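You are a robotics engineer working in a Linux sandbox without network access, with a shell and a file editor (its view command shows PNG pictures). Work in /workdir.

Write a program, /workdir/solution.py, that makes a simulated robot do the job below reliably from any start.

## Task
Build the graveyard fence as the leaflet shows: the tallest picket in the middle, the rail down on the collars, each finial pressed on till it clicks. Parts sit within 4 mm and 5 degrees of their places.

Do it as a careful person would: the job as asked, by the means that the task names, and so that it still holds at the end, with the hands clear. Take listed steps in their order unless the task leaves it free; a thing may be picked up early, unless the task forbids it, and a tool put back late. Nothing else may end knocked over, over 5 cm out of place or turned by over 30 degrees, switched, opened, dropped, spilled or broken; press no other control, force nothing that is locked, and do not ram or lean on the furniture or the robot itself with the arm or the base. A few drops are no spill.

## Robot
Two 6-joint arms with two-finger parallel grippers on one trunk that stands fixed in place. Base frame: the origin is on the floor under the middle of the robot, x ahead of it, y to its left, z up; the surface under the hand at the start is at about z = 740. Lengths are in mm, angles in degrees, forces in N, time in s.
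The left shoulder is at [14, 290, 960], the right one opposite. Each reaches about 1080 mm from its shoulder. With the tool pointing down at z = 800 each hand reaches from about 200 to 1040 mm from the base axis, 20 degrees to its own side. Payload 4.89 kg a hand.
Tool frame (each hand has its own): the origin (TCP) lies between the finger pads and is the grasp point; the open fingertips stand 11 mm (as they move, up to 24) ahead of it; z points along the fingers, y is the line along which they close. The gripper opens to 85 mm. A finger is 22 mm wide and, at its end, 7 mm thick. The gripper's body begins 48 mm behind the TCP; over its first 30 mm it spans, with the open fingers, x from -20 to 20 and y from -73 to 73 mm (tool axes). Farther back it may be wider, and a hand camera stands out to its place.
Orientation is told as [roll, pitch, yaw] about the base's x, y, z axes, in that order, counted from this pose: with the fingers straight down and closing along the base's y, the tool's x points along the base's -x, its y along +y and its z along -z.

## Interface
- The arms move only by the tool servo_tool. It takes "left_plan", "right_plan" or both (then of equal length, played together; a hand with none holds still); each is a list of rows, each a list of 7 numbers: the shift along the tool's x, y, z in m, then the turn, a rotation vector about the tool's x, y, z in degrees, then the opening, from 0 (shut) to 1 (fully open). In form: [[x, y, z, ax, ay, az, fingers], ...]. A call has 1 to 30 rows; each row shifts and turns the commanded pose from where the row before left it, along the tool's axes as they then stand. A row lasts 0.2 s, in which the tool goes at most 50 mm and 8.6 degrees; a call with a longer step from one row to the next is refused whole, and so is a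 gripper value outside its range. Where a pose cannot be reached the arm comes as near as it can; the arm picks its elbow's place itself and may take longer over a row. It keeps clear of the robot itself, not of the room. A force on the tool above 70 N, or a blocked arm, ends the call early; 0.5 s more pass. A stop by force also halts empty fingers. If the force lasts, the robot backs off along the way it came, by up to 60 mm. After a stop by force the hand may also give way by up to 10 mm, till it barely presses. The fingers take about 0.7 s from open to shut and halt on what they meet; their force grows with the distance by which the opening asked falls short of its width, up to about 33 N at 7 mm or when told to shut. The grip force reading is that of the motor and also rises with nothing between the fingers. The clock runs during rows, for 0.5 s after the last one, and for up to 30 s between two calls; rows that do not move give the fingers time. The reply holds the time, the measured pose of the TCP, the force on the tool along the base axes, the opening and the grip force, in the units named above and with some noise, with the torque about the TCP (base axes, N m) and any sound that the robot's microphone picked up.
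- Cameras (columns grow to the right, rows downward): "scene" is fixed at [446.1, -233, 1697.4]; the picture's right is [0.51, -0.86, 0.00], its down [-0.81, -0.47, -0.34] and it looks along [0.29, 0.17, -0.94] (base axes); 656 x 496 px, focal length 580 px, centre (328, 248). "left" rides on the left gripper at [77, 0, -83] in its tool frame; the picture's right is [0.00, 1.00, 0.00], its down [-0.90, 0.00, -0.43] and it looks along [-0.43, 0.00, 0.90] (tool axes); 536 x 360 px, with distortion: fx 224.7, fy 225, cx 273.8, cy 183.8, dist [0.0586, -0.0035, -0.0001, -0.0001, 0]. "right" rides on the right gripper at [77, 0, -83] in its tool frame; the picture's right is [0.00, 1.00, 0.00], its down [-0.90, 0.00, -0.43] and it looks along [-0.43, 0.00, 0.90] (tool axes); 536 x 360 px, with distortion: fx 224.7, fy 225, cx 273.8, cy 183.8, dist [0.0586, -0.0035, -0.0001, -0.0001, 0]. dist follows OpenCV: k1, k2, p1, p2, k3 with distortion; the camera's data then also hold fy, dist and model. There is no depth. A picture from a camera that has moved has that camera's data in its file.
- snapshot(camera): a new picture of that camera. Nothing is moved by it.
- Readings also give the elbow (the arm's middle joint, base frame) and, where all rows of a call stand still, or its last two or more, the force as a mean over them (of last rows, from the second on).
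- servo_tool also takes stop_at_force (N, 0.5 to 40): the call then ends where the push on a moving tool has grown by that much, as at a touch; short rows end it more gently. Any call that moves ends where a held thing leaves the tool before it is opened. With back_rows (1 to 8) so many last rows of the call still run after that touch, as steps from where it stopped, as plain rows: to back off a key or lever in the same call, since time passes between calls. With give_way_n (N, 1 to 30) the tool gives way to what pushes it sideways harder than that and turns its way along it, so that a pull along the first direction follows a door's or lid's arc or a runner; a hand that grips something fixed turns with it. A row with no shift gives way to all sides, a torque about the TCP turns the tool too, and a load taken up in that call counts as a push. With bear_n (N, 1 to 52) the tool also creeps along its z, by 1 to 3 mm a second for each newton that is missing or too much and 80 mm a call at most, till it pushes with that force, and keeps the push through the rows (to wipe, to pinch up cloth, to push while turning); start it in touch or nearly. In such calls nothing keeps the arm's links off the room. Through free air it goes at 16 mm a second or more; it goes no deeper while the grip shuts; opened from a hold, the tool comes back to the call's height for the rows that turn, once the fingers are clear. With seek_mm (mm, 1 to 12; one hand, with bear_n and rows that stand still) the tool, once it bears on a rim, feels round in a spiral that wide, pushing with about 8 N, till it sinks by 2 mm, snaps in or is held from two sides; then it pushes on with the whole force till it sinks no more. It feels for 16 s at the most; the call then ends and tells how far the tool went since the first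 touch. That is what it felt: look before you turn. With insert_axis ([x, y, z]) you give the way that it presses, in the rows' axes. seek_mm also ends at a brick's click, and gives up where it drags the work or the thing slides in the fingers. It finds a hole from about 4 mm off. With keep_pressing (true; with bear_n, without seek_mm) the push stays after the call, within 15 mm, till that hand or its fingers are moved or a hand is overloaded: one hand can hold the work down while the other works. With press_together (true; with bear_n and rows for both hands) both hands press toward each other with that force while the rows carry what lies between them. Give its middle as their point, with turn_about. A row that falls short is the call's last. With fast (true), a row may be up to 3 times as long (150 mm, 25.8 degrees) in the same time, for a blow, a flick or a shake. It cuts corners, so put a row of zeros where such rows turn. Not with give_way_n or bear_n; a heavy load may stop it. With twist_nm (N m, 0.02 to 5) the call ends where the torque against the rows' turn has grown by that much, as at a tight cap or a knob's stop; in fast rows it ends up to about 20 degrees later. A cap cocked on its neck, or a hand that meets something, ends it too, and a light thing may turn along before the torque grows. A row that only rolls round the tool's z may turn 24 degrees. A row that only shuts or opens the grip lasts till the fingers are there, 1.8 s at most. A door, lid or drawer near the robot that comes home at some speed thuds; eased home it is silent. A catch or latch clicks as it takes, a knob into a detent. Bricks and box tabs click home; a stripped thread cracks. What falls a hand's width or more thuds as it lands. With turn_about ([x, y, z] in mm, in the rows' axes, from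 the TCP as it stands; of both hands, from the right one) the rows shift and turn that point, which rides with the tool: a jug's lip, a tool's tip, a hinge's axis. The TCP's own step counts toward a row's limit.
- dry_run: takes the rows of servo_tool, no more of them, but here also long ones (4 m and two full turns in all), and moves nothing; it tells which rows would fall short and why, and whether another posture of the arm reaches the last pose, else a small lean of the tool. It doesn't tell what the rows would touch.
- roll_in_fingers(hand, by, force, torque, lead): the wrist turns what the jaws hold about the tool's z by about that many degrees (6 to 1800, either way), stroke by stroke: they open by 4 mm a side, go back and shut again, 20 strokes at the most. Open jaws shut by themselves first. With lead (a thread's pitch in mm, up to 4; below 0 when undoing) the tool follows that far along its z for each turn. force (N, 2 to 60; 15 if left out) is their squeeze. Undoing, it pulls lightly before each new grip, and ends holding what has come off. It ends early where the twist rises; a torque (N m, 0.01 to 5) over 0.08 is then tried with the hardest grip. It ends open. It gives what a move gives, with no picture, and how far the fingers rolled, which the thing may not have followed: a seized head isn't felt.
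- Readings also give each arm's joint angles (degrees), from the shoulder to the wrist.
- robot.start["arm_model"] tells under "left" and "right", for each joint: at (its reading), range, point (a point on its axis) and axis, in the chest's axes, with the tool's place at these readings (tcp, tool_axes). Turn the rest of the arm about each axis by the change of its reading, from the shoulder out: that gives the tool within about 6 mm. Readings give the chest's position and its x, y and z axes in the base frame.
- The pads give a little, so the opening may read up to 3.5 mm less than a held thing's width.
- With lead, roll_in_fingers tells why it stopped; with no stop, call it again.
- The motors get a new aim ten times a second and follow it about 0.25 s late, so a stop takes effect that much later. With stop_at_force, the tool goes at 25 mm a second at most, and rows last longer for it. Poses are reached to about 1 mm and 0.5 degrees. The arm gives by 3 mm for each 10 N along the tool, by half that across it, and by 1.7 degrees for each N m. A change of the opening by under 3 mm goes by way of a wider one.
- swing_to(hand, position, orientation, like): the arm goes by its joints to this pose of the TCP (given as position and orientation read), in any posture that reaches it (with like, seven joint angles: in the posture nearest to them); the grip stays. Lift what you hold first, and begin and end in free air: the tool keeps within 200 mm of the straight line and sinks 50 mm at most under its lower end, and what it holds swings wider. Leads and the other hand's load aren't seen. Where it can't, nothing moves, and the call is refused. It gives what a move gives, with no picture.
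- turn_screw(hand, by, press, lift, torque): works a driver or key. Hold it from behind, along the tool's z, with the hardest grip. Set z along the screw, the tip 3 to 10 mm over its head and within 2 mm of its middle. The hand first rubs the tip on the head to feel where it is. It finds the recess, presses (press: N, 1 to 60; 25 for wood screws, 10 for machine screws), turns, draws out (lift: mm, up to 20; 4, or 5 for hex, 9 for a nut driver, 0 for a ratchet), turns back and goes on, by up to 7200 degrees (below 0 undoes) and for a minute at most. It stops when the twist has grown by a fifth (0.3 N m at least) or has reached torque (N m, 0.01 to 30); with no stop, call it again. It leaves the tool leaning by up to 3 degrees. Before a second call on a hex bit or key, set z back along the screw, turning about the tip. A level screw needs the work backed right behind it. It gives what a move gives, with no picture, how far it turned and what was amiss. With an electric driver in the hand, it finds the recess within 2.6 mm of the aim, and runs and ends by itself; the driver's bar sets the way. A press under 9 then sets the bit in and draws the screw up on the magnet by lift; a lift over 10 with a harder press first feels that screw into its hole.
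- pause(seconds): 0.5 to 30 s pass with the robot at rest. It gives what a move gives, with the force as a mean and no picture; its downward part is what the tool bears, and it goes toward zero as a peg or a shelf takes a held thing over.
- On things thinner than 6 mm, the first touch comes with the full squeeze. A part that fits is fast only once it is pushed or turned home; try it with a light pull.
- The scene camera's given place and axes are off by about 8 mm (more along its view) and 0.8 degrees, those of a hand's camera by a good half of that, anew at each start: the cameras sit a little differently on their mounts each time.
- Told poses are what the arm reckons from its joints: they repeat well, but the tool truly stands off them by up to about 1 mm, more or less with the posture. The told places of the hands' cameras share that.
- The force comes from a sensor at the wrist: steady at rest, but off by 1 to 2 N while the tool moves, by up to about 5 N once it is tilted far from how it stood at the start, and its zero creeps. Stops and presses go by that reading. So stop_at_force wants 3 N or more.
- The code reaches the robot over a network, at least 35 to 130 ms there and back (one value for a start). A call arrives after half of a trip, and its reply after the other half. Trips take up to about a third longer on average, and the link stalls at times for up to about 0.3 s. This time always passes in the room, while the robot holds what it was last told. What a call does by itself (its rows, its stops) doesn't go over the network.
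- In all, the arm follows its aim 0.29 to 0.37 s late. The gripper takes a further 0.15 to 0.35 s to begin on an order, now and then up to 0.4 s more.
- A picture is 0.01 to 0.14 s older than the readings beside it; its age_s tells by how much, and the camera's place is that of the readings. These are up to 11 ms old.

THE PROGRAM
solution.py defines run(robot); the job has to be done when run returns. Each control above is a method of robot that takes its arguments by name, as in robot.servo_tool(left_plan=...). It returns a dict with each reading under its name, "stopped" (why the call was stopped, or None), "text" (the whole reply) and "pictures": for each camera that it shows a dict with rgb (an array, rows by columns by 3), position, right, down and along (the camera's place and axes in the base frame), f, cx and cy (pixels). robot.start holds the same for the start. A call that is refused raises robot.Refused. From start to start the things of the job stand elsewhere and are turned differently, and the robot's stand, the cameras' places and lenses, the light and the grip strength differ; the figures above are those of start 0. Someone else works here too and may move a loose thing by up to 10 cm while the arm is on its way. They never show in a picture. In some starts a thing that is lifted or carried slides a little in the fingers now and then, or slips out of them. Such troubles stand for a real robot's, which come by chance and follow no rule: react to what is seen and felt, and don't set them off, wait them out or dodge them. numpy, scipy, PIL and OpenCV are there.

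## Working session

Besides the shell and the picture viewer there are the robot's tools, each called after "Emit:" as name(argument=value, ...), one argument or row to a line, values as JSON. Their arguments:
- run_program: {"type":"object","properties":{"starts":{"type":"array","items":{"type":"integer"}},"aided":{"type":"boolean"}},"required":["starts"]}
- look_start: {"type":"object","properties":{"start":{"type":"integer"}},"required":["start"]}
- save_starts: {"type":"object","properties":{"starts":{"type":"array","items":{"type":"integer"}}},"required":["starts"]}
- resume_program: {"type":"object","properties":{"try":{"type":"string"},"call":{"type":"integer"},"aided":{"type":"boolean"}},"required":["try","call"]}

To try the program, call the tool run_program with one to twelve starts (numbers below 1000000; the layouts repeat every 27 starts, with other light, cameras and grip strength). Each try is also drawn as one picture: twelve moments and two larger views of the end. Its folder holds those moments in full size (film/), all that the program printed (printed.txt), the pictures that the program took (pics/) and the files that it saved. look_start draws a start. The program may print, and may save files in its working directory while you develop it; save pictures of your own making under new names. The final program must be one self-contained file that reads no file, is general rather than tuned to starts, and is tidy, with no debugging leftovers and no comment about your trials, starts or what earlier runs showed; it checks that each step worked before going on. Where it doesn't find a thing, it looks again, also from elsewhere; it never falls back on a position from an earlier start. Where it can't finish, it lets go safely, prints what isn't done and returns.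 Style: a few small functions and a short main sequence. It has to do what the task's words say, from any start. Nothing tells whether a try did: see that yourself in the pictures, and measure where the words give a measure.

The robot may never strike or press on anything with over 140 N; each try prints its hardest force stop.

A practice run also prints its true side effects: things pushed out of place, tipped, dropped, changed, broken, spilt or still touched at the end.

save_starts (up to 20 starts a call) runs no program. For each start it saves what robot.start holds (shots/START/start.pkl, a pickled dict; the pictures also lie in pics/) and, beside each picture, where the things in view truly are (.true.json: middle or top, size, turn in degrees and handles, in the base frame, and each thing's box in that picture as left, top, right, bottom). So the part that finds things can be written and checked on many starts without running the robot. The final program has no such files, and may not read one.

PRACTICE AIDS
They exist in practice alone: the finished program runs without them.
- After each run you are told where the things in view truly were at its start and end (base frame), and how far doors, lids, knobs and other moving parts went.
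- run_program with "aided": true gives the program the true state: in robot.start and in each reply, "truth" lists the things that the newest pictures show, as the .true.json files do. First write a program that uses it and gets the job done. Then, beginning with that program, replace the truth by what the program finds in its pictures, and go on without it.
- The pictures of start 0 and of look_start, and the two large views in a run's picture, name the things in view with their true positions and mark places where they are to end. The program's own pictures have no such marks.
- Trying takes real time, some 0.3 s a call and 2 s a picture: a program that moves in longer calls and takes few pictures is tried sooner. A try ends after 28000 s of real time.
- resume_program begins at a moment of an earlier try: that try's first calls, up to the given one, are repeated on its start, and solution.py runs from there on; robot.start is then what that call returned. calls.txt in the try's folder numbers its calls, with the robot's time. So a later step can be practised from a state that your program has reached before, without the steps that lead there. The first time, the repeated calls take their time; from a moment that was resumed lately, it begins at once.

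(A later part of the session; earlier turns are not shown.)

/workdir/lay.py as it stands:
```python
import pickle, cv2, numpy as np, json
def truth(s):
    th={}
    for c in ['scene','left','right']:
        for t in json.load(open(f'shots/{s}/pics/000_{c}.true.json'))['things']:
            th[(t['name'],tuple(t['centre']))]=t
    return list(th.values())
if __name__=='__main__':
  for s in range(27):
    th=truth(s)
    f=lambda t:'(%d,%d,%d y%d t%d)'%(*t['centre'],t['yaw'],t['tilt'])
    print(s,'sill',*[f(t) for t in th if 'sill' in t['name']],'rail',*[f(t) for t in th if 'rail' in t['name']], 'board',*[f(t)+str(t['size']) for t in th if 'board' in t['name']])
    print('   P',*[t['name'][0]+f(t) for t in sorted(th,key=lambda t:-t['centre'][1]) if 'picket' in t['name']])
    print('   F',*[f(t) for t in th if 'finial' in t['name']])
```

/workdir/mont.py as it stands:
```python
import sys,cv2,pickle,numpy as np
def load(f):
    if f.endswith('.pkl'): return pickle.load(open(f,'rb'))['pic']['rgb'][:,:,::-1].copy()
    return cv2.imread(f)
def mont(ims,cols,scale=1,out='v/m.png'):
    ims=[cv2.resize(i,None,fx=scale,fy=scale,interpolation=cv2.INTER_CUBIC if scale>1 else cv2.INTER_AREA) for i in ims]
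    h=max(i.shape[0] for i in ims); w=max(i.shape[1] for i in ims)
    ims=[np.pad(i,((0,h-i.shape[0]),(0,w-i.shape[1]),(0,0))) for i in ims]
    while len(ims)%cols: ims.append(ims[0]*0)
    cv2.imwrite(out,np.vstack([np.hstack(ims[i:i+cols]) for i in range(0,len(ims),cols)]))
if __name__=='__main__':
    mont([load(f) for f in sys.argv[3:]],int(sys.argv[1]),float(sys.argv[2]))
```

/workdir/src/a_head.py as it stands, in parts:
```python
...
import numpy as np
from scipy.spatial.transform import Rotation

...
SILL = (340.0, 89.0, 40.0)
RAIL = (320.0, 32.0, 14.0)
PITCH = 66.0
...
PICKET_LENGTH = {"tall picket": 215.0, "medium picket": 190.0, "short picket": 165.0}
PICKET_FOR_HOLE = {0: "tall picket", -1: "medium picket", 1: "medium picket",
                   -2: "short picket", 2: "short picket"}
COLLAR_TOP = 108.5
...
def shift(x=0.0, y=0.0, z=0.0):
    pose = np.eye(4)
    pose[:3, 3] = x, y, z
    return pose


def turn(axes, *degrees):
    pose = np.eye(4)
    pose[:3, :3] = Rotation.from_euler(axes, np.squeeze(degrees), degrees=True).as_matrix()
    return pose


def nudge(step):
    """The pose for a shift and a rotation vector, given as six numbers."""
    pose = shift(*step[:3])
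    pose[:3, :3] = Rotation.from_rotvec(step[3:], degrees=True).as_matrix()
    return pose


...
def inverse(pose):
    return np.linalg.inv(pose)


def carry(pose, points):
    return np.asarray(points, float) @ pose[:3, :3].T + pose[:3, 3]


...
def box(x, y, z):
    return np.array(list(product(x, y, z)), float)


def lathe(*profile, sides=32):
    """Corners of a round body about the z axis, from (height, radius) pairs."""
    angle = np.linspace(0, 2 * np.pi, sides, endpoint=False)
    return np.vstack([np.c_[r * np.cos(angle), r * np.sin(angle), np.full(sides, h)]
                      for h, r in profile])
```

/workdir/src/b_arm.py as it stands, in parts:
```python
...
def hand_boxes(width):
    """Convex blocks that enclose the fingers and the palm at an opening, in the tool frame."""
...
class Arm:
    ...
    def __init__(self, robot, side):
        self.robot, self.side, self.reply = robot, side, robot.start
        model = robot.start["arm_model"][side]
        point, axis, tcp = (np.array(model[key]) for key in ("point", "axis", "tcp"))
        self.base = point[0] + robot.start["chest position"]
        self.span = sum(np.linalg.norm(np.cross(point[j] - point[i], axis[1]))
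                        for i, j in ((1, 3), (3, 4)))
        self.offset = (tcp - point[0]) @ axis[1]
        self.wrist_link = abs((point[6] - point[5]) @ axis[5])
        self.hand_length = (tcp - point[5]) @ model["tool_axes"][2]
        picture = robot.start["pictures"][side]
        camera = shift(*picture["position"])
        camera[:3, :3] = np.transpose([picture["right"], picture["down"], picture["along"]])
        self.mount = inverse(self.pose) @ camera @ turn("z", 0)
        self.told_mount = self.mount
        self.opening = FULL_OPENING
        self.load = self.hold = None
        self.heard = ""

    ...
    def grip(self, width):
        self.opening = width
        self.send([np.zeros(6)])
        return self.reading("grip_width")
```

```bash
cd /workdir && python3 lay.py | cut -c1-200 && python3 - <<'E'
import pickle,numpy as np
from mont import mont
V=pickle.load(open('runs/007_start5/views.pkl','rb'))
print(len(V), V[0]['pic'].keys(), V[0]['truth'] if not isinstance(V[0]['truth'],list) else V[0]['truth'][:3])
mont([v['pic']['rgb'][:,:,::-1].copy() for v in V],4,0.9)
E
```

```text
0 sill (928,-131,760 y-88 t0) rail (794,-237,764 y-88 t0) board
   P t(713,164,765 y-88 t90) s(690,113,765 y-88 t90) m(705,64,765 y-88 t90) m(707,14,765 y-88 t90) s(697,-37,765 y-88 t90)
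   F (667,-185,777 y-165 t0) (717,-189,777 y-102 t0) (735,-262,777 y19 t0) (670,-84,777 y165 t0) (666,-140,777 y78 t0)
1 sill (782,-63,760 y-89 t0) rail (657,-208,764 y-89 t0) board
   P t(590,195,765 y-89 t90) s(566,145,765 y-89 t90) m(579,95,765 y-89 t90) m(579,45,765 y-89 t90) s(567,-5,765 y-89 t90)
   F (602,-353,777 y-158 t0) (881,-44,768 y-41 t0) (507,-262,777 y58 t0) (567,-119,777 y40 t0) (505,-342,777 y178 t0)
2 sill (817,125,760 y-84 t0) rail (667,-96,764 y-91 t0) board (603,43,752 y-91 t0)[610.0, 230.0, 25.0]
   P t(607,308,765 y-91 t90) s(582,258,765 y-91 t90) m(594,208,765 y-91 t90) m(593,158,765 y-91 t90) s(580,108,765 y-91 t90)
   F (495,-180,777 y17 t0) (571,-9,777 y-84 t0) (786,-128,768 y38 t0) (492,8,777 y77 t0) (581,-241,777 y-37 t0)
3 sill (863,-147,760 y-81 t0) rail (681,-226,761 y100 t2) board (654,-70,752 y-90 t0)[610.0, 230.0, 25.0]
   P t(656,195,765 y-90 t90) s(631,145,765 y-90 t90) m(643,95,765 y-90 t90) m(643,45,765 y-90 t90) s(631,-5,765 y-90 t90)
   F (553,-77,777 y10 t0) (541,-359,777 y18 t0) (515,-292,768 y-47 t0) (761,-54,777 y-89 t0) (587,-251,777 y-100 t0)
4 sill (761,-83,760 y-89 t0) rail (619,-259,764 y-90 t0) board
   P t(555,145,765 y-90 t90) s(530,95,765 y-90 t90) m(543,45,765 y-90 t90) m(543,-5,765 y-90 t90) s(531,-55,765 y-90 t90)
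   F (464,-110,777 y48 t0) (684,-326,768 y124 t0) (562,-297,777 y-62 t0) (434,-440,768 y-162 t0) (488,-162,777 y65 t0)
5 sill (814,119,760 y87 t0) rail (669,-159,764 y-90 t0) board
   P t(605,245,765 y-90 t90) s(580,195,765 y-90 t90) m(593,145,765 y-90 t90) m(593,95,765 y-90 t90) s(580,45,765 y-90 t90)
   F (461,-76,768 y-169 t0) (814,-165,768 y-174 t0) (779,-84,752 y-62 t96) (508,-222,777 y46 t0) (578,-54,777 y93 t0)
6 sill (768,-271,760 y-86 t0) rail (623,-291,764 y-91 t0) board
   P t(567,114,765 y-91 t90) s(541,65,765 y-91 t90) m(553,15,765 y-91 t90) m(552,-35,765 y-91 t90) s(539,-85,765 y-91 t90)
   F (448,-190,777 y27 t0) (486,-307,777 y41 t0) (666,-279,777 y-179 t0) (510,-399,777 y27 t0) (439,-565,768 y-155 t0)
7 sill (814,-183,760 y87 t0) rail (669,-309,764 y-90 t0) board
   P t(606,95,765 y-90 t90) s(581,45,765 y-90 t90) m(593,-5,765 y-90 t90) m(593,-55,765 y-90 t90) s(581,-105,765 y-90 t90)
   F (535,-254,777 y92 t0) (623,-418,777 y-173 t0) (460,-221,768 y-139 t0) (469,-394,768 y171 t0) (527,-465,777 y-176 t0)
8 sill (737,-65,760 y-89 t0) rail (619,-209,764 y-90 t0) board (554,-70,752 y-90 t0)[610.0, 230.0, 25.0]
   P t(556,195,765 y-90 t90) s(531,145,765 y-90 t90) m(543,95,765 y-90 t90) m(543,45,765 y-90 t90) s(531,-5,765 y-90 t90)
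   F (418,-161,768 y27 t0) (528,-82,777 y-56 t0) (499,-324,777 y55 t0) (447,-229,777 y-157 t0) (545,-333,777 y171 t0)
9 sill (760,-54,760 y-90 t0) rail (619,-209,764 y-90 t0) board
   P t(555,195,765 y-90 t90) s(530,145,765 y-90 t90) m(543,95,765 y-90 t90) m(543,45,765 y-90 t90) s(531,-5,765 y-90 t90)
   F (480,-317,777 y93 t0) (539,-263,777 y90 t0) (410,-187,768 y141 t0) (463,-146,777 y75 t0) (412,-21,768 y108 t0)
10 sill (866,-290,760 y-87 t0) rail (748,-300,764 y-87 t0) board (676,-147,752 y-90 t0)[610.0, 230.0, 25.0]
   P t(677,118,765 y-90 t90) s(653,68,765 y-90 t90) m(665,18,765 y-90 t90) m(665,-32,765 y-90 t90) s(653,-82,765 y-90 t90)
   F (671,-237,777 y-21 t0) (531,-183,768 y86 t0) (662,-172,777 y-16 t0) (631,-418,777 y-73 t0) (540,-566,768 y-19 t0)
11 sill (885,-93,760 y92 t0) rail (734,-153,764 y-93 t0) board (676,-11,752 y-93 t0)[610.0, 230.0, 25.0]
   P t(691,253,765 y-93 t90) s(664,205,765 y-93 t90) m(674,154,765 y-93 t90) m(671,104,765 y-93 t90) s(656,55,765 y-93 t90)
   F (594,-140,777 y165 t0) (524,-125,768 y159 t0) (665,-25,777 y31 t0) (513,-48,768 y-179 t0) (656,-227,777 y-135 t0)
12 sill (788,-236,760 y-87 t0) rail (669,-262,764 y81 t0) board (594,-93,752 y-89 t0)[610.0, 230.0, 25.0]
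   P t(592,172,765 y-89 t90) s(568,122,765 y-89 t90) m(581,72,765 y-89 t90) m(582,22,765 y-89 t90) s(570,-28,765 y-89 t90)
   F (593,-142,777 y-94 t0) (541,-110,777 y72 t0) (538,-392,777 y-153 t0) (507,-264,777 y-89 t0) (485,-158,777 y-150 t0)
13 sill (814,-12,760 y-90 t0) rail (674,-153,764 y-90 t0) board (610,-14,752 y-90 t0)[610.0, 230.0, 25.0]
   P t(613,251,765 y-90 t90) s(588,202,765 y-90 t90) m(600,151,765 y-90 t90) m(600,101,765 y-90 t90) s(587,52,765 y-90 t90)
   F (597,-69,777 y-73 t0) (500,-9,777 y143 t0) (619,-4,777 y79 t0) (557,-266,777 y-167 t0) (722,-225,777 y78 t0)
14 sill (885,-83,760 y-91 t0) rail (769,-259,764 y-90 t0) board
   P t(706,145,765 y-90 t90) s(681,95,765 y-90 t90) m(693,45,765 y-90 t90) m(693,-5,765 y-90 t90) s(681,-55,765 y-90 t90)
   F (687,-158,777 y20 t0) (708,-399,777 y62 t0) (575,-240,768 y90 t0) (620,-297,777 y-59 t0) (619,-129,777 y-170 t0)
15 sill (944,-165,760 y-88 t0) rail (808,-240,764 y-87 t0) board (736,-105,752 y-87 t0)[610.0, 230.0, 25.0]
   P t(724,160,765 y-87 t90) s(702,109,765 y-87 t90) m(717,60,765 y-87 t90) m(719,10,765 y-87 t90) s(709,-41,765 y-87 t90)
   F (567,-378,768 y131 t0) (727,-323,777 y-115 t0) (667,-353,777 y-113 t0) (624,-108,777 y-153 t0) (753,-269,777 y-119 t0)
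16 sill (749,-186,760 y87 t0) rail (619,-309,764 y-90 t0) board (554,-170,752 y-90 t0)[610.0, 230.0, 25.0]
   P t(556,95,765 y-90 t90) s(531,45,765 y-90 t90) m(543,-5,765 y-90 t90) m(543,-55,765 y-90 t90) s(531,-105,765 y-90 t90)
   F (474,-190,777 y28 t0) (566,-189,777 y60 t0) (418,-365,768 y9 t0) (484,-283,777 y-19 t0) (525,-432,777 y-63 t0)
17 sill (785,-39,760 y-91 t0) rail (669,-159,764 y-90 t0) board
   P t(606,245,765 y-90 t90) s(581,195,765 y-90 t90) m(593,145,765 y-90 t90) m(593,95,765 y-90 t90) s(581,45,765 y-90 t90)
   F (496,-86,777 y-49 t0) (866,24,768 y60 t0) (474,-32,768 y-159 t0) (489,-367,768 y-53 t0) (611,-30,777 y-134 t0)
18 sill (869,-101,760 y-99 t0) rail (526,-216,752 y-90 t19) board
   P t(655,195,765 y-90 t90) s(630,145,765 y-90 t90) m(643,95,765 y-90 t90) m(643,45,765 y-90 t90) s(630,-5,765 y-90 t90)
   F (669,-297,777 y-112 t0) (582,-319,777 y-14 t0) (515,-7,768 y-19 t0) (745,-216,777 y50 t0) (671,-206,777 y44 t0)
19 sill (769,-53,760 y-85 t0) rail (627,-232,764 y-80 t0) board (554,-60,752 y-92 t0)[610.0, 230.0, 25.0]
   P t(563,204,765 y-92 t90) s(537,155,765 y-92 t90) m(548,105,765 y-92 t90) m(547,55,765 y-92 t90) s(533,5,765 y-92 t90)
   F (451,-242,777 y31 t0) (668,-7,777 y71 t0) (446,-52,777 y-11 t0) (440,-168,777 y-94 t0) (536,-327,777 y36 t0)
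20 sill (823,-61,760 y-96 t0) rail (669,-209,764 y-90 t0) board
   P t(605,195,765 y-90 t90) s(580,145,765 y-90 t90) m(593,95,765 y-90 t90) m(593,45,765 y-90 t90) s(581,-5,765 y-90 t90)
   F (606,-284,777 y164 t0) (540,-291,777 y-112 t0) (522,-204,777 y-11 t0) (459,-73,768 y-153 t0) (617,-213,777 y130 t0)
21 sill (759,70,760 y99 t0) rail (615,-149,764 y-91 t0) board
   P t(556,255,765 y-91 t90) s(531,206,765 y-91 t90) m(543,155,765 y-91 t90) m(542,105,765 y-91 t90) s(529,56,765 y-91 t90)
   F (480,-126,777 y157 t0) (517,-305,777 y-56 t0) (453,-258,777 y-108 t0) (663,-223,777 y2 t0) (569,-70,777 y89 t0)
22 sill (766,17,760 y-94 t0) rail (621,-141,764 y-92 t0) board (561,0,752 y-92 t0)[610.0, 230.0, 25.0]
   P t(570,265,765 y-92 t90) s(544,216,765 y-92 t90) m(555,165,765 y-92 t90) m(553,115,765 y-92 t90) s(539,66,765 y-92 t90)
   F (575,-192,777 y69 t0) (570,-126,777 y-15 t0) (563,-252,777 y38 t0) (560,-75,777 y133 t0) (472,-194,777 y10 t0)
23 sill (830,-123,760 y-89 t0) rail (702,-213,764 y89 t0) board
   P t(605,145,765 y-90 t90) s(580,95,765 y-90 t90) m(593,45,765 y-90 t90) m(593,-5,765 y-90 t90) s(581,-55,765 y-90 t90)
   F (565,-360,777 y-78 t0) (619,-196,777 y-98 t0) (497,-465,768 y106 t0) (548,-408,777 y-27 t0) (509,-298,777 y-71 t0)
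24 sill (878,-163,760 y86 t0) rail (752,-232,764 y-92 t0) board
   P t(677,153,765 y-88 t90) s(654,102,765 y-88 t90) m(668,52,765 y-88 t90) m(669,2,765 y-88 t90) s(658,-48,765 y-88 t90)
   F (582,-351,777 y178 t0) (632,-295,777 y-110 t0) (687,-158,777 y-103 t0) (699,-363,777 y-124 t0) (522,-117,768 y-65 t0)
25 sill (776,-182,760 y-96 t0) rail (623,-290,764 y-91 t0) board (560,-150,752 y-91 t0)[610.0, 230.0, 25.0]
   P t(566,115,765 y-91 t90) s(540,65,765 y-91 t90) m(552,15,765 y-91 t90) m(551,-35,765 y-91 t90) s(538,-85,765 y-91 t90)
   F (468,-171,777 y-169 t0) (447,-351,777 y14 t0) (562,-214,777 y-56 t0) (416,-277,768 y9 t0) (549,-323,777 y95 t0)
26 sill (805,-212,760 y-84 t0) rail (669,-259,764 y-90 t0) board
   P t(605,145,765 y-90 t90) s(580,95,765 y-90 t90) m(593,45,765 y-90 t90) m(593,-5,765 y-90 t90) s(581,-55,765 y-90 t90)
   F (498,-189,777 y49 t0) (580,-218,777 y116 t0) (524,-121,777 y39 t0) (522,-328,777 y46 t0) (570,-395,777 y-128 t0)
14 dict_keys(['position', 'right', 'down', 'along', 'f', 'cx', 'cy', 'fy', 'dist', 'model', 'age_s', 'rgb']) [{'name': 'fence sill', 'centre': [814.0, 119.0, 760.0], 'size': [340.0, 89.0, 40.0], 'yaw': 87.0, 'tilt': 0, 'foot_top_z': [740.0, 780.0]}, {'name': 'short picket', 'centre': [580.0, 195.0, 765.0], 'size': [23.0, 23.0, 165.0], 'yaw': -90.0, 'tilt': 90, 'foot_top_z': [753.0, 776.0]}, {'name': 'medium picket', 'centre': [593.0, 95.0, 765.0], 'size': [23.0, 23.0, 190.0], 'yaw': -90.0, 'tilt': 90, 'foot_top_z': [753.0, 776.0]}]
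```

View /workdir/v/m.png

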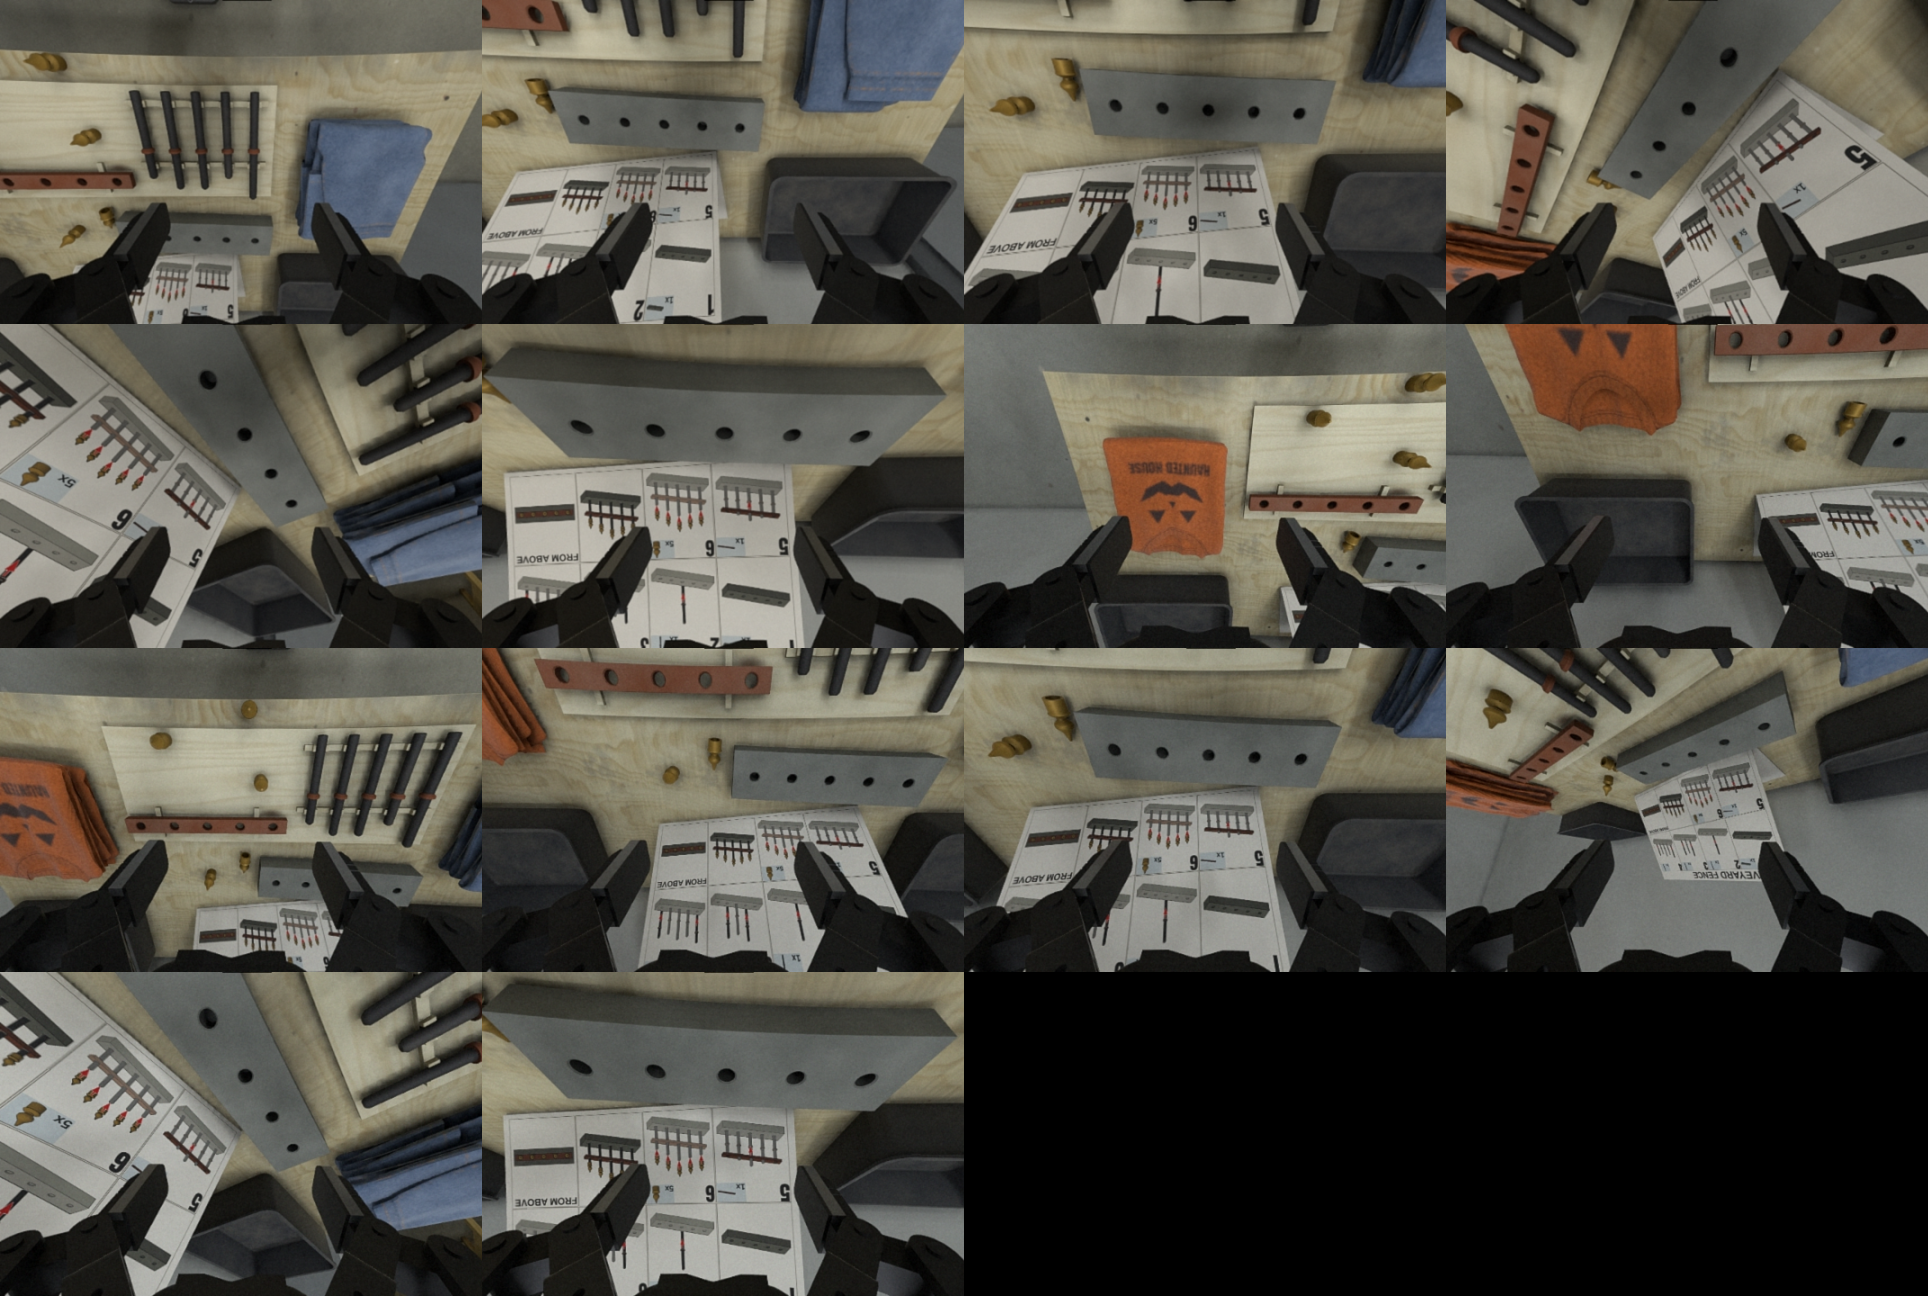

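View /workdir/start0/pics/000_scene.png

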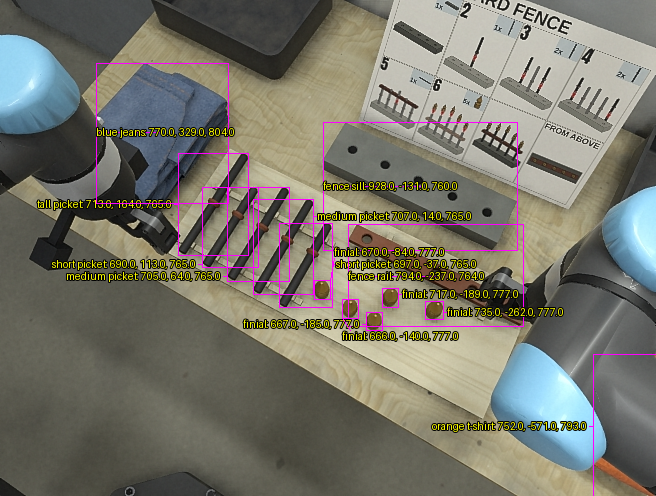

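```bash
cd /workdir && ls runs/003_start0 runs/005_start9 runs/006_start9 | tr '\n' ' ' && python3 - <<'E'
import pickle,numpy as np,cv2
from mont import mont,load
V=pickle.load(open('runs/007_start5/views.pkl','rb'))
im=lambda i:V[i]['pic']['rgb'][:,:,::-1].copy()
a=cv2.resize(im(0)[90:240,120:330],None,fx=4,fy=4,interpolation=cv2.INTER_CUBIC)
b=cv2.resize(im(5)[40:190,160:370],None,fx=4,fy=4,interpolation=cv2.INTER_CUBIC)
c=cv2.resize(load('runs/005_start9/p2_1.pkl'),None,fx=1.56,fy=1.56,interpolation=cv2.INTER_CUBIC)
d=cv2.resize(load('runs/006_start9/f2_1.pkl'),None,fx=1.56,fy=1.56,interpolation=cv2.INTER_CUBIC)
mont([a,b,c,d],2,1)
E
```

```text
runs/003_start0: a1.pkl a2.pkl a3.pkl a4.pkl a5.pkl a6.pkl b1.pkl b2.pkl b3.pkl b4.pkl b5.pkl b6.pkl calls.txt film film.png pics printed.txt solution.py  runs/005_start9: calls.txt film film.png p1.pkl p2_0.pkl p2_1.pkl p2_2.pkl p2_3.pkl p2_4.pkl p3.pkl pics printed.txt r0.pkl r1.pkl r2.pkl r3.pkl r4.pkl r5_-8.pkl r5_15.pkl r5_40.pkl r5_65.pkl r5_90.pkl r6.pkl solution.py  runs/006_start9: calls.txt f0_0.pkl f0_1.pkl f0_2.pkl f0_3.pkl f0_4.pkl f1_0.pkl f1_1.pkl f1_2.pkl f1_3.pkl f1_4.pkl f2_0.pkl f2_1.pkl f2_2.pkl f2_3.pkl f2_4.pkl f3_0.pkl f3_1.pkl f3_2.pkl f3_3.pkl f3_4.pkl film film.png pics printed.txt solution.py 
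```

View /workdir/v/m.png

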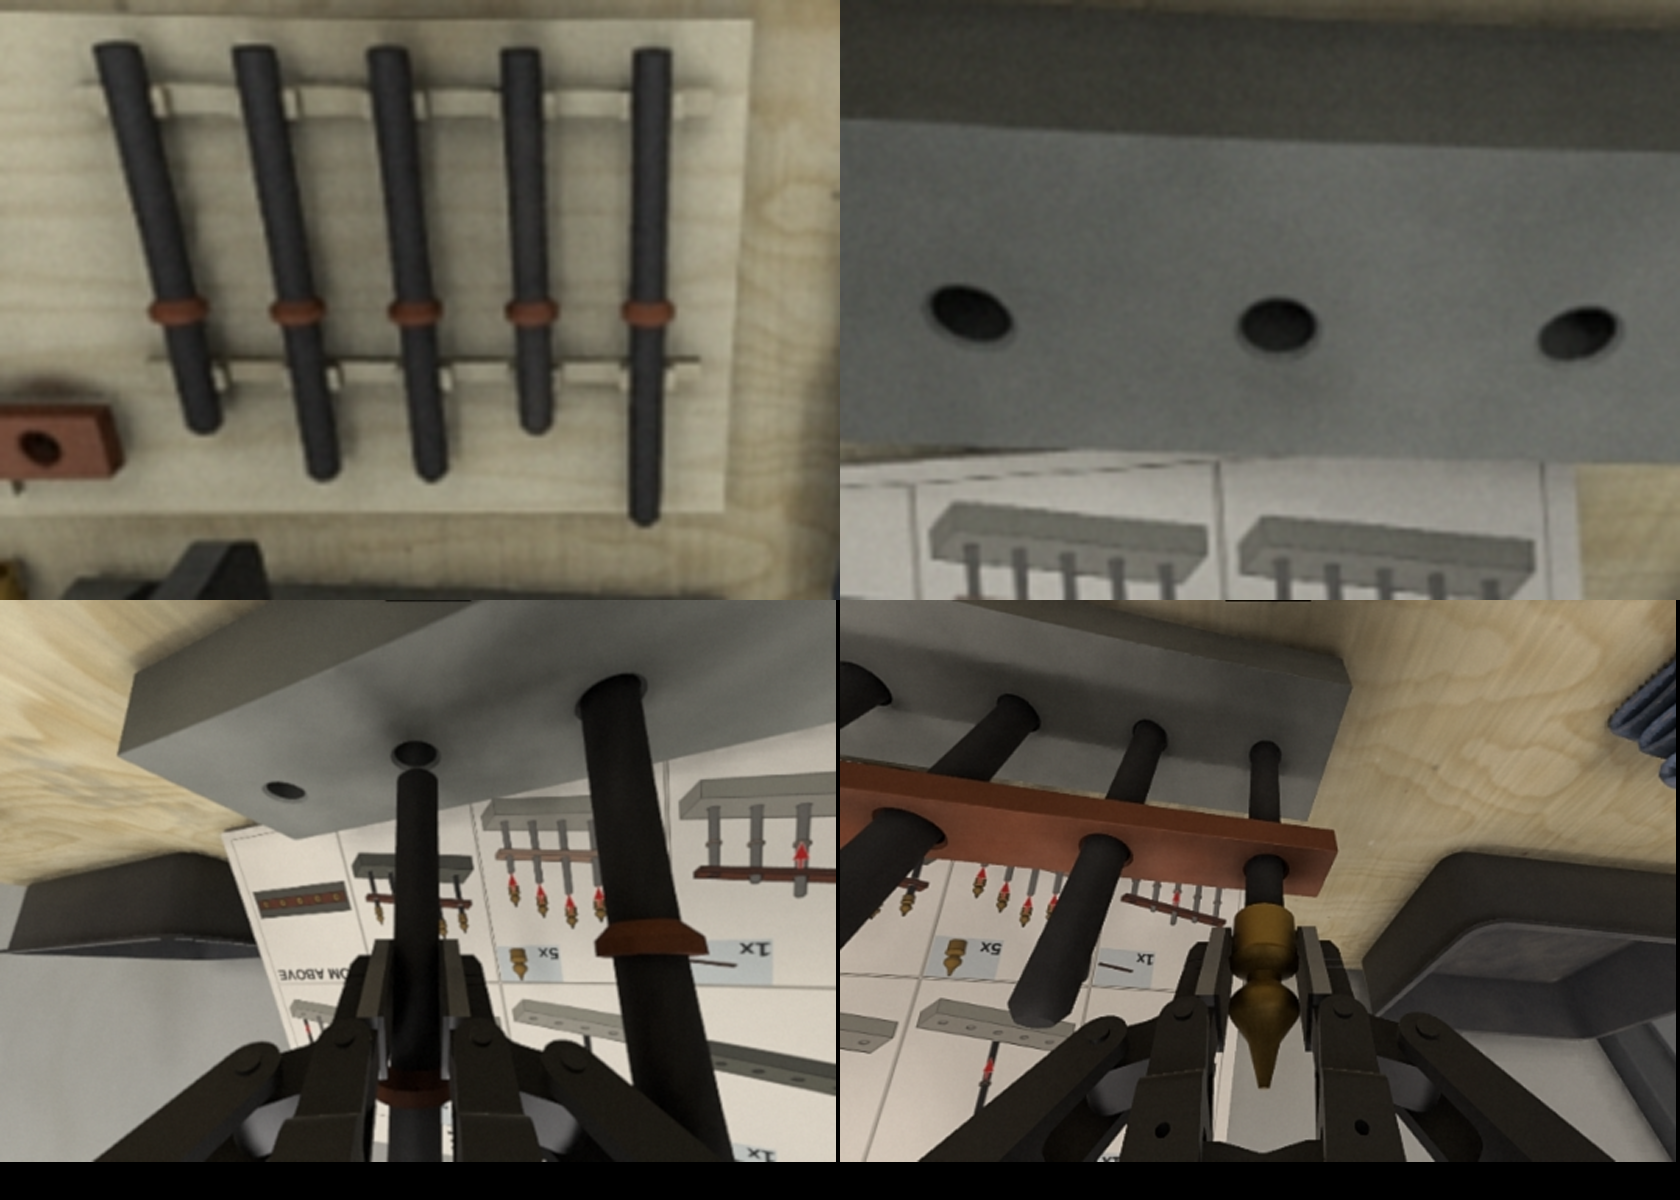

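```bash
cd /workdir && sed -i 's/ @ turn("z", 0)//' src/b_arm.py && sed -i 's/^from scipy.spatial.transform import Rotation/from scipy.ndimage import map_coordinates\nfrom scipy.spatial import ConvexHull\nfrom scipy.spatial.transform import Rotation/' src/a_head.py && cat > src/c_parts.py <<'E'
# ---------------------------------------------------------------- parts

class Block:
    """A convex piece of a body."""

    def __init__(self, colour, corners):
        self.colour, self.corners = colour, corners
        self.planes = np.unique(ConvexHull(corners).equations.round(4), axis=0)

    def entry(self, eye, rays):
        """At which multiple of its length each ray enters the block; infinite if it misses."""
        slope = rays @ self.planes[:, :3].T + 1e-12
        reach = -(self.planes @ np.r_[eye, 1]) / slope
        enter, leave = np.where(slope < 0, reach, 0).max(1), np.where(slope > 0, reach, np.inf).min(1)
        return np.where(enter < leave, enter, np.inf)


def bar(colour, size):
    length, width, height = size
    return Block(colour, box((-length / 2, length / 2), (-width / 2, width / 2), (0, height)))


def picket(length):
    return [Block("dark", lathe((0, 6.5), (1.5, 7.5), (length - 6, 7.5), (length, 5))),
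            Block("red", lathe((101, 8), (105.5, 11.5), (COLLAR_TOP, 11.5)))]


SHAPES = {
    "sill": [bar("grey", SILL)] + [Block("dark", lathe((38.4, 8), (38.5, 8)) + (hole * PITCH, 0, 0))
                                   for hole in PICKET_FOR_HOLE],
    "rail": [bar("red", RAIL)],
    "finial": [Block("brass", lathe((0, 11.75), (20, 11.75))),
               Block("brass", lathe((18, 11.75), (19.5, 13), (22, 11.5), (24, 6))),
               Block("brass", lathe((27, 5.5), (31, 10), (35, 11.5), (39, 9.5), (44, 5))),
               Block("brass", lathe((44, 5), (56, 1.2)))],
    **{name: picket(length) for name, length in PICKET_LENGTH.items()}}


@dataclass(eq=False)
class Part:
    """A part of the kit. Its origin is the middle of its foot, and z runs up from there."""
    name: str
    pose: np.ndarray
    views: list = field(default_factory=list)

    @property
    def blocks(self):
        return SHAPES[self.name]

    @property
    def corners(self):
        return carry(self.pose, np.vstack([block.corners for block in self.blocks]))

    @property
    def middle(self):
        return self.corners.mean(axis=0)


E
cat > src/d_see.py <<'E'
# ---------------------------------------------------------------- seeing

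# Log brightness against bare wood, log red/green and log green/blue; then their spreads.
PALETTE = {"wood": ((0.0, 0.06, 0.20), (0.40, 0.07, 0.08)),
           "grey": ((-0.55, 0.0, 0.04), (0.35, 0.07, 0.07)),
           "dark": ((-1.50, 0.0, 0.04), (0.50, 0.12, 0.14)),
           "white": ((0.15, 0.03, 0.04), (0.25, 0.07, 0.05)),
           "red": ((-0.70, 0.45, 0.28), (0.55, 0.14, 0.14)),
           "brass": ((-0.75, 0.26, 0.85), (0.55, 0.11, 0.25)),
           "other": ((-0.50, 0.0, 0.0), (4.0, 4.0, 4.0))}


def colour_shares(rgb):
    """For each colour of the kit and its surroundings, how well each pixel matches it (0 to 1)."""
    red, green, blue = np.log(cv2.GaussianBlur(rgb, (0, 0), 0.7) + 3).transpose(2, 0, 1)
    look = np.dstack([(red + green + blue) / 3, red - green, green - blue])
    wood = (abs(look[..., 1] - 0.06) < 0.08) & (abs(look[..., 2] - 0.23) < 0.11) & (look[..., 0] > 4.2)
    look[..., 0] -= np.median(look[wood, 0]) if wood.mean() > 0.02 else np.log(150)
    odds = {name: np.exp(-0.5 * (((look - middle) / spread) ** 2).sum(2)) for name, (middle, spread) in PALETTE.items()}
    odds["other"] *= 0.002
    total = sum(odds.values())
    return {name: (value / total).astype(np.float32) for name, value in odds.items()}


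def sample(image, pixels):
    return cv2.remap(image, pixels.astype(np.float32), None, cv2.INTER_LINEAR, borderMode=cv2.BORDER_REPLICATE)


class View:
    """A picture from a hand camera, with the pose that the hand had."""

    def __init__(self, arm, picture):
        self.arm, self.tool, self.lens = arm, arm.pose, picture
        self.rgb = picture["rgb"].astype(np.float32)
        self.shares = colour_shares(self.rgb)
        mask = np.zeros(self.rgb.shape[:2], np.uint8)
        for corners in hand_boxes(arm.reading("grip_width")):
            cv2.fillConvexPoly(mask, cv2.convexHull(self.project(carry(self.tool, corners)).astype(np.int32)), 1)
        mask[[0, -1]] = mask[:, [0, -1]] = 1
        self.margin = cv2.distanceTransform(1 - mask, cv2.DIST_L2, 3)

    def project(self, points, camera=None):
        """Pixels of points; those beside or behind the camera land far outside the picture."""
        local = carry(inverse(self.tool @ self.arm.mount if camera is None else camera), points)
        flat = np.clip(local[..., :2] / np.maximum(local[..., 2:], 1), -2.5, 2.5)
        square = (flat ** 2).sum(-1, keepdims=True)
        lens = self.lens
        bent = flat * (1 + lens["dist"][0] * square + lens["dist"][1] * square ** 2)
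        return bent * (lens["f"], lens["fy"]) + (lens["cx"], lens["cy"])

    def outline(self, part, others):
        """Points on a part's visible outline: place, pixel, outward direction there, colour."""
        camera = self.tool @ self.arm.mount
        eye, rims = camera[:3, 3], []
        for block in part.blocks:
            corners = carry(part.pose, block.corners)
            local = carry(inverse(camera), corners)
            flat = local[:, :2] / np.maximum(local[:, 2:], 5)
            ring = cv2.convexHull(flat.astype(np.float32), returnPoints=False)[:, 0]
            ring = np.r_[ring, ring[0]]
            spans = np.linalg.norm(np.diff(corners[ring], axis=0), axis=1)
            run = np.r_[0, np.cumsum(spans)]
            marks = np.arange(1, run[-1], 5 if len(corners) == 8 else 2)
            points, ahead = (np.transpose([np.interp(m, run, c) for c in corners[ring].T]) for m in (marks, marks + 0.01))
            outward = np.cross(ahead - points, points - eye)
            outward *= np.sign((outward * (points - corners.mean(0))).sum(1))[:, None]
            outward /= np.linalg.norm(outward, axis=1)[:, None] + 1e-12
            pixels = self.project(points)
            along = self.project(ahead) - pixels
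            normals = along[:, ::-1] * (1, -1) / (np.linalg.norm(along, axis=1)[:, None] + 1e-12)
            normals *= np.sign((normals * (self.project(points + 0.1 * outward) - pixels)).sum(1))[:, None]
            beside = points + outward * np.linalg.norm(points - eye, axis=1)[:, None] * 2.5 / self.lens["f"]
            keep = sample(self.margin, pixels[None])[0] > 4
            for body in (part, *others):
                back = inverse(body.pose)
                origin = carry(back, eye)
                for other in body.blocks:
                    if keep.any() and not (body is part and other is block):
                        entry = other.entry(origin, carry(back, beside[keep]) - origin)
                        keep[keep] = entry > (1e9 if other.colour == block.colour else 0.95)
            rims.append((points[keep], pixels[keep], normals[keep], block.colour))
        return [rim for rim in rims if len(rim[0])]

    def edges(self, pixels, normals, colour, reach):
        """How far out along each normal the colour really ends; NaN where it does not."""
        steps = np.arange(-reach - 3, reach + 3.1, 0.5)
        lines = pixels[:, None] + steps[:, None] * normals[:, None]
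        side = normals[:, None, ::-1] * (0.7, -0.7)
        rgb, share = (sample(image, lines + side) + sample(image, lines - side) for image in (self.rgb, self.shares[colour]))
        slope = np.linalg.norm(rgb[:, 7:-3] - rgb[:, 3:-7], axis=2)
        peak = (slope[:, 1:-1] >= slope[:, :-2]) & (slope[:, 1:-1] >= slope[:, 2:])
        ends = (share[:, 1:-11] + share[:, 3:-9] - share[:, 9:-3] - share[:, 11:-1]) / 4
        merit = peak * np.clip(ends, 0, 0.6) * np.sqrt(slope[:, 1:-1]) * np.exp(-0.5 * (steps[6:-6] / reach) ** 2)
        rows, best = np.arange(len(pixels)), merit.argmax(1)
        before, top, after = (slope[rows, best + k] for k in range(3))
        offset = steps[6 + best] + np.clip(0.25 * (after - before) / (2 * top - before - after + 1e-6), -0.5, 0.5)
        return np.where((ends[rows, best] > 0.15) & (merit[rows, best] > 0), offset, np.nan)


def fit(part, views, leeway, others=(), frame=None, mount_leeway=np.zeros(6), reaches=(10, 6, 3, 2)):
    """Moves a part till its outline lies on the edges in the views.

    The leeway is how far it may be off, along and about the axes of a frame. With mount leeway
    the camera's place on the hand is corrected too. Returns the numbers of outline points that
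    then lie on an edge and that do not."""
    frame = shift(*part.middle) if frame is None else frame
    arm, first, mount = views[0].arm, inverse(frame) @ part.pose, views[0].arm.mount
    scale = np.diag(np.r_[leeway, mount_leeway, 0.3])
    scale = scale[:, scale.any(axis=0)]
    guess, found = np.zeros(scale.shape[1]), np.zeros(0)

    def misfit(guess):
        step = scale @ guess
        part.pose, arm.mount = frame @ nudge(step[:6]) @ first, mount @ nudge(step[6:12])
        return np.concatenate([((view.project(carry(part.pose, points)) - targets) * normals).sum(1)
                               for view, points, targets, normals in matches]) + step[12]

    for reach in reaches:
        matches = []
        for view in views:
            for points, pixels, normals, colour in view.outline(part, others):
                targets = pixels + normals * view.edges(pixels, normals, colour, reach)[:, None]
                matches.append((view, carry(inverse(part.pose), points), targets, normals))
        if not matches:
            return 0, 0
        errors = misfit(guess)
        seen = np.isfinite(errors)
        slopes = np.transpose([misfit(guess + 0.01 * unit) - errors for unit in np.eye(len(guess))])[seen] / 0.01
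        change = np.zeros(len(guess))
        for width in np.geomspace(reach, reach / 4, 5):
            weighted = slopes.T / (1 + ((errors[seen] + slopes @ change) / width) ** 2)
            change = -np.linalg.solve(weighted @ slopes + np.eye(len(guess)), weighted @ errors[seen] + guess)
        guess += change
        found = abs(misfit(guess)) < 1.2
    return found.sum(), (~found).sum()


E
cat > build.sh <<'E'
#!/bin/sh
cd /workdir && cat src/*.py > sol.py && python3 -m pyflakes sol.py 2>/dev/null; python3 -c "import sol"
E
chmod +x build.sh; echo >> src/b_arm.py; ./build.sh
cat > tv.py <<'E'
"""offline test helpers"""
import pickle, numpy as np, cv2, time, sol
from sol import *
from mont import mont
np.set_printoptions(precision=2, suppress=True, linewidth=160)
class FA:
    def __init__(s, side, mount): s.side, s.mount, s.told_mount = side, mount, mount
    def reading(s, n): return s.w
def load(st):
    V = pickle.load(open(f'runs/007_start{st}/views.pkl', 'rb'))
    arms = {v['side']: FA(v['side'], v['mount']) for v in V}
    out = []; truth = {}
    for v in V:
        a = arms[v['side']]; a.pose, a.w = v['T'], v['w']
        w = View(a, v['pic']); w.name = v['name']; out.append(w)
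        for t in v['truth']: truth[(t['name'], tuple(t['centre']))] = t
    return arms, out, list(truth.values())
def tpose(t):
    n = t['name']; c = shift(*t['centre'])
    if 'sill' in n: return 'sill', c @ turn('z', t['yaw']) @ shift(z=-20)
    if 'rail' in n: return 'rail', c @ turn('z', t['yaw']) @ shift(z=-7)
    if 'picket' in n: return n, c @ turn('z', t['yaw'] + 90) @ turn('y', t['tilt']) @ shift(z=-PICKET_LENGTH[n] / 2)
    if 'finial' in n: return n, c @ turn('y', t['tilt']) @ shift(z=-28)
    return None, None
def draw(view, parts, s=3, crop=None, reach=3):
    im = cv2.resize((255*(view.rgb[:, :, ::-1]/255)**0.75).astype('u1'), None, fx=s, fy=s, interpolation=cv2.INTER_CUBIC)
    for p in parts:
        for pts, px, n, col in view.outline(p, [q for q in parts if q is not p]):
            e = view.edges(px, n, col, reach)
            for a, b, d in zip(px, n, e):
                P = lambda q: (int(((q[0] + .5) * s - .5) * 4), int(((q[1] + .5) * s - .5) * 4))
                cv2.circle(im, P(a), 4, (0, 255, 0) if abs(d) < 1.2 else (0, 0, 255), -1, shift=2)
                if abs(d) > 0.6: cv2.line(im, P(a), P(a + b * d), (255, 255, 0), 1, shift=2)
    if crop: im = im[crop[1] * s:crop[3] * s, crop[0] * s:crop[2] * s]
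    return im
def classes(view):
    C = dict(wood=(150, 220, 240), grey=(128, 128, 128), dark=(0, 0, 0), white=(255, 255, 255), red=(0, 0, 255), brass=(0, 200, 0), other=(255, 0, 255))
    im = sum(view.shares[k][..., None] * np.array(c) for k, c in C.items()).astype('u1')
    im[(view.margin > 0) & (view.margin < 1.5)] = (255, 128, 0)
    return im
STARTS = [1, 2, 3, 5, 7, 13, 15, 17, 18, 21]
E
python3 - <<'E'
from tv import *
ims=[]
for st in (5,13,18):
    arms,V,T=load(st)
    for i in (0,5,6,9): ims.append(classes(V[i]))
mont(ims,4,0.9)
E
```

```text
(no output)
```

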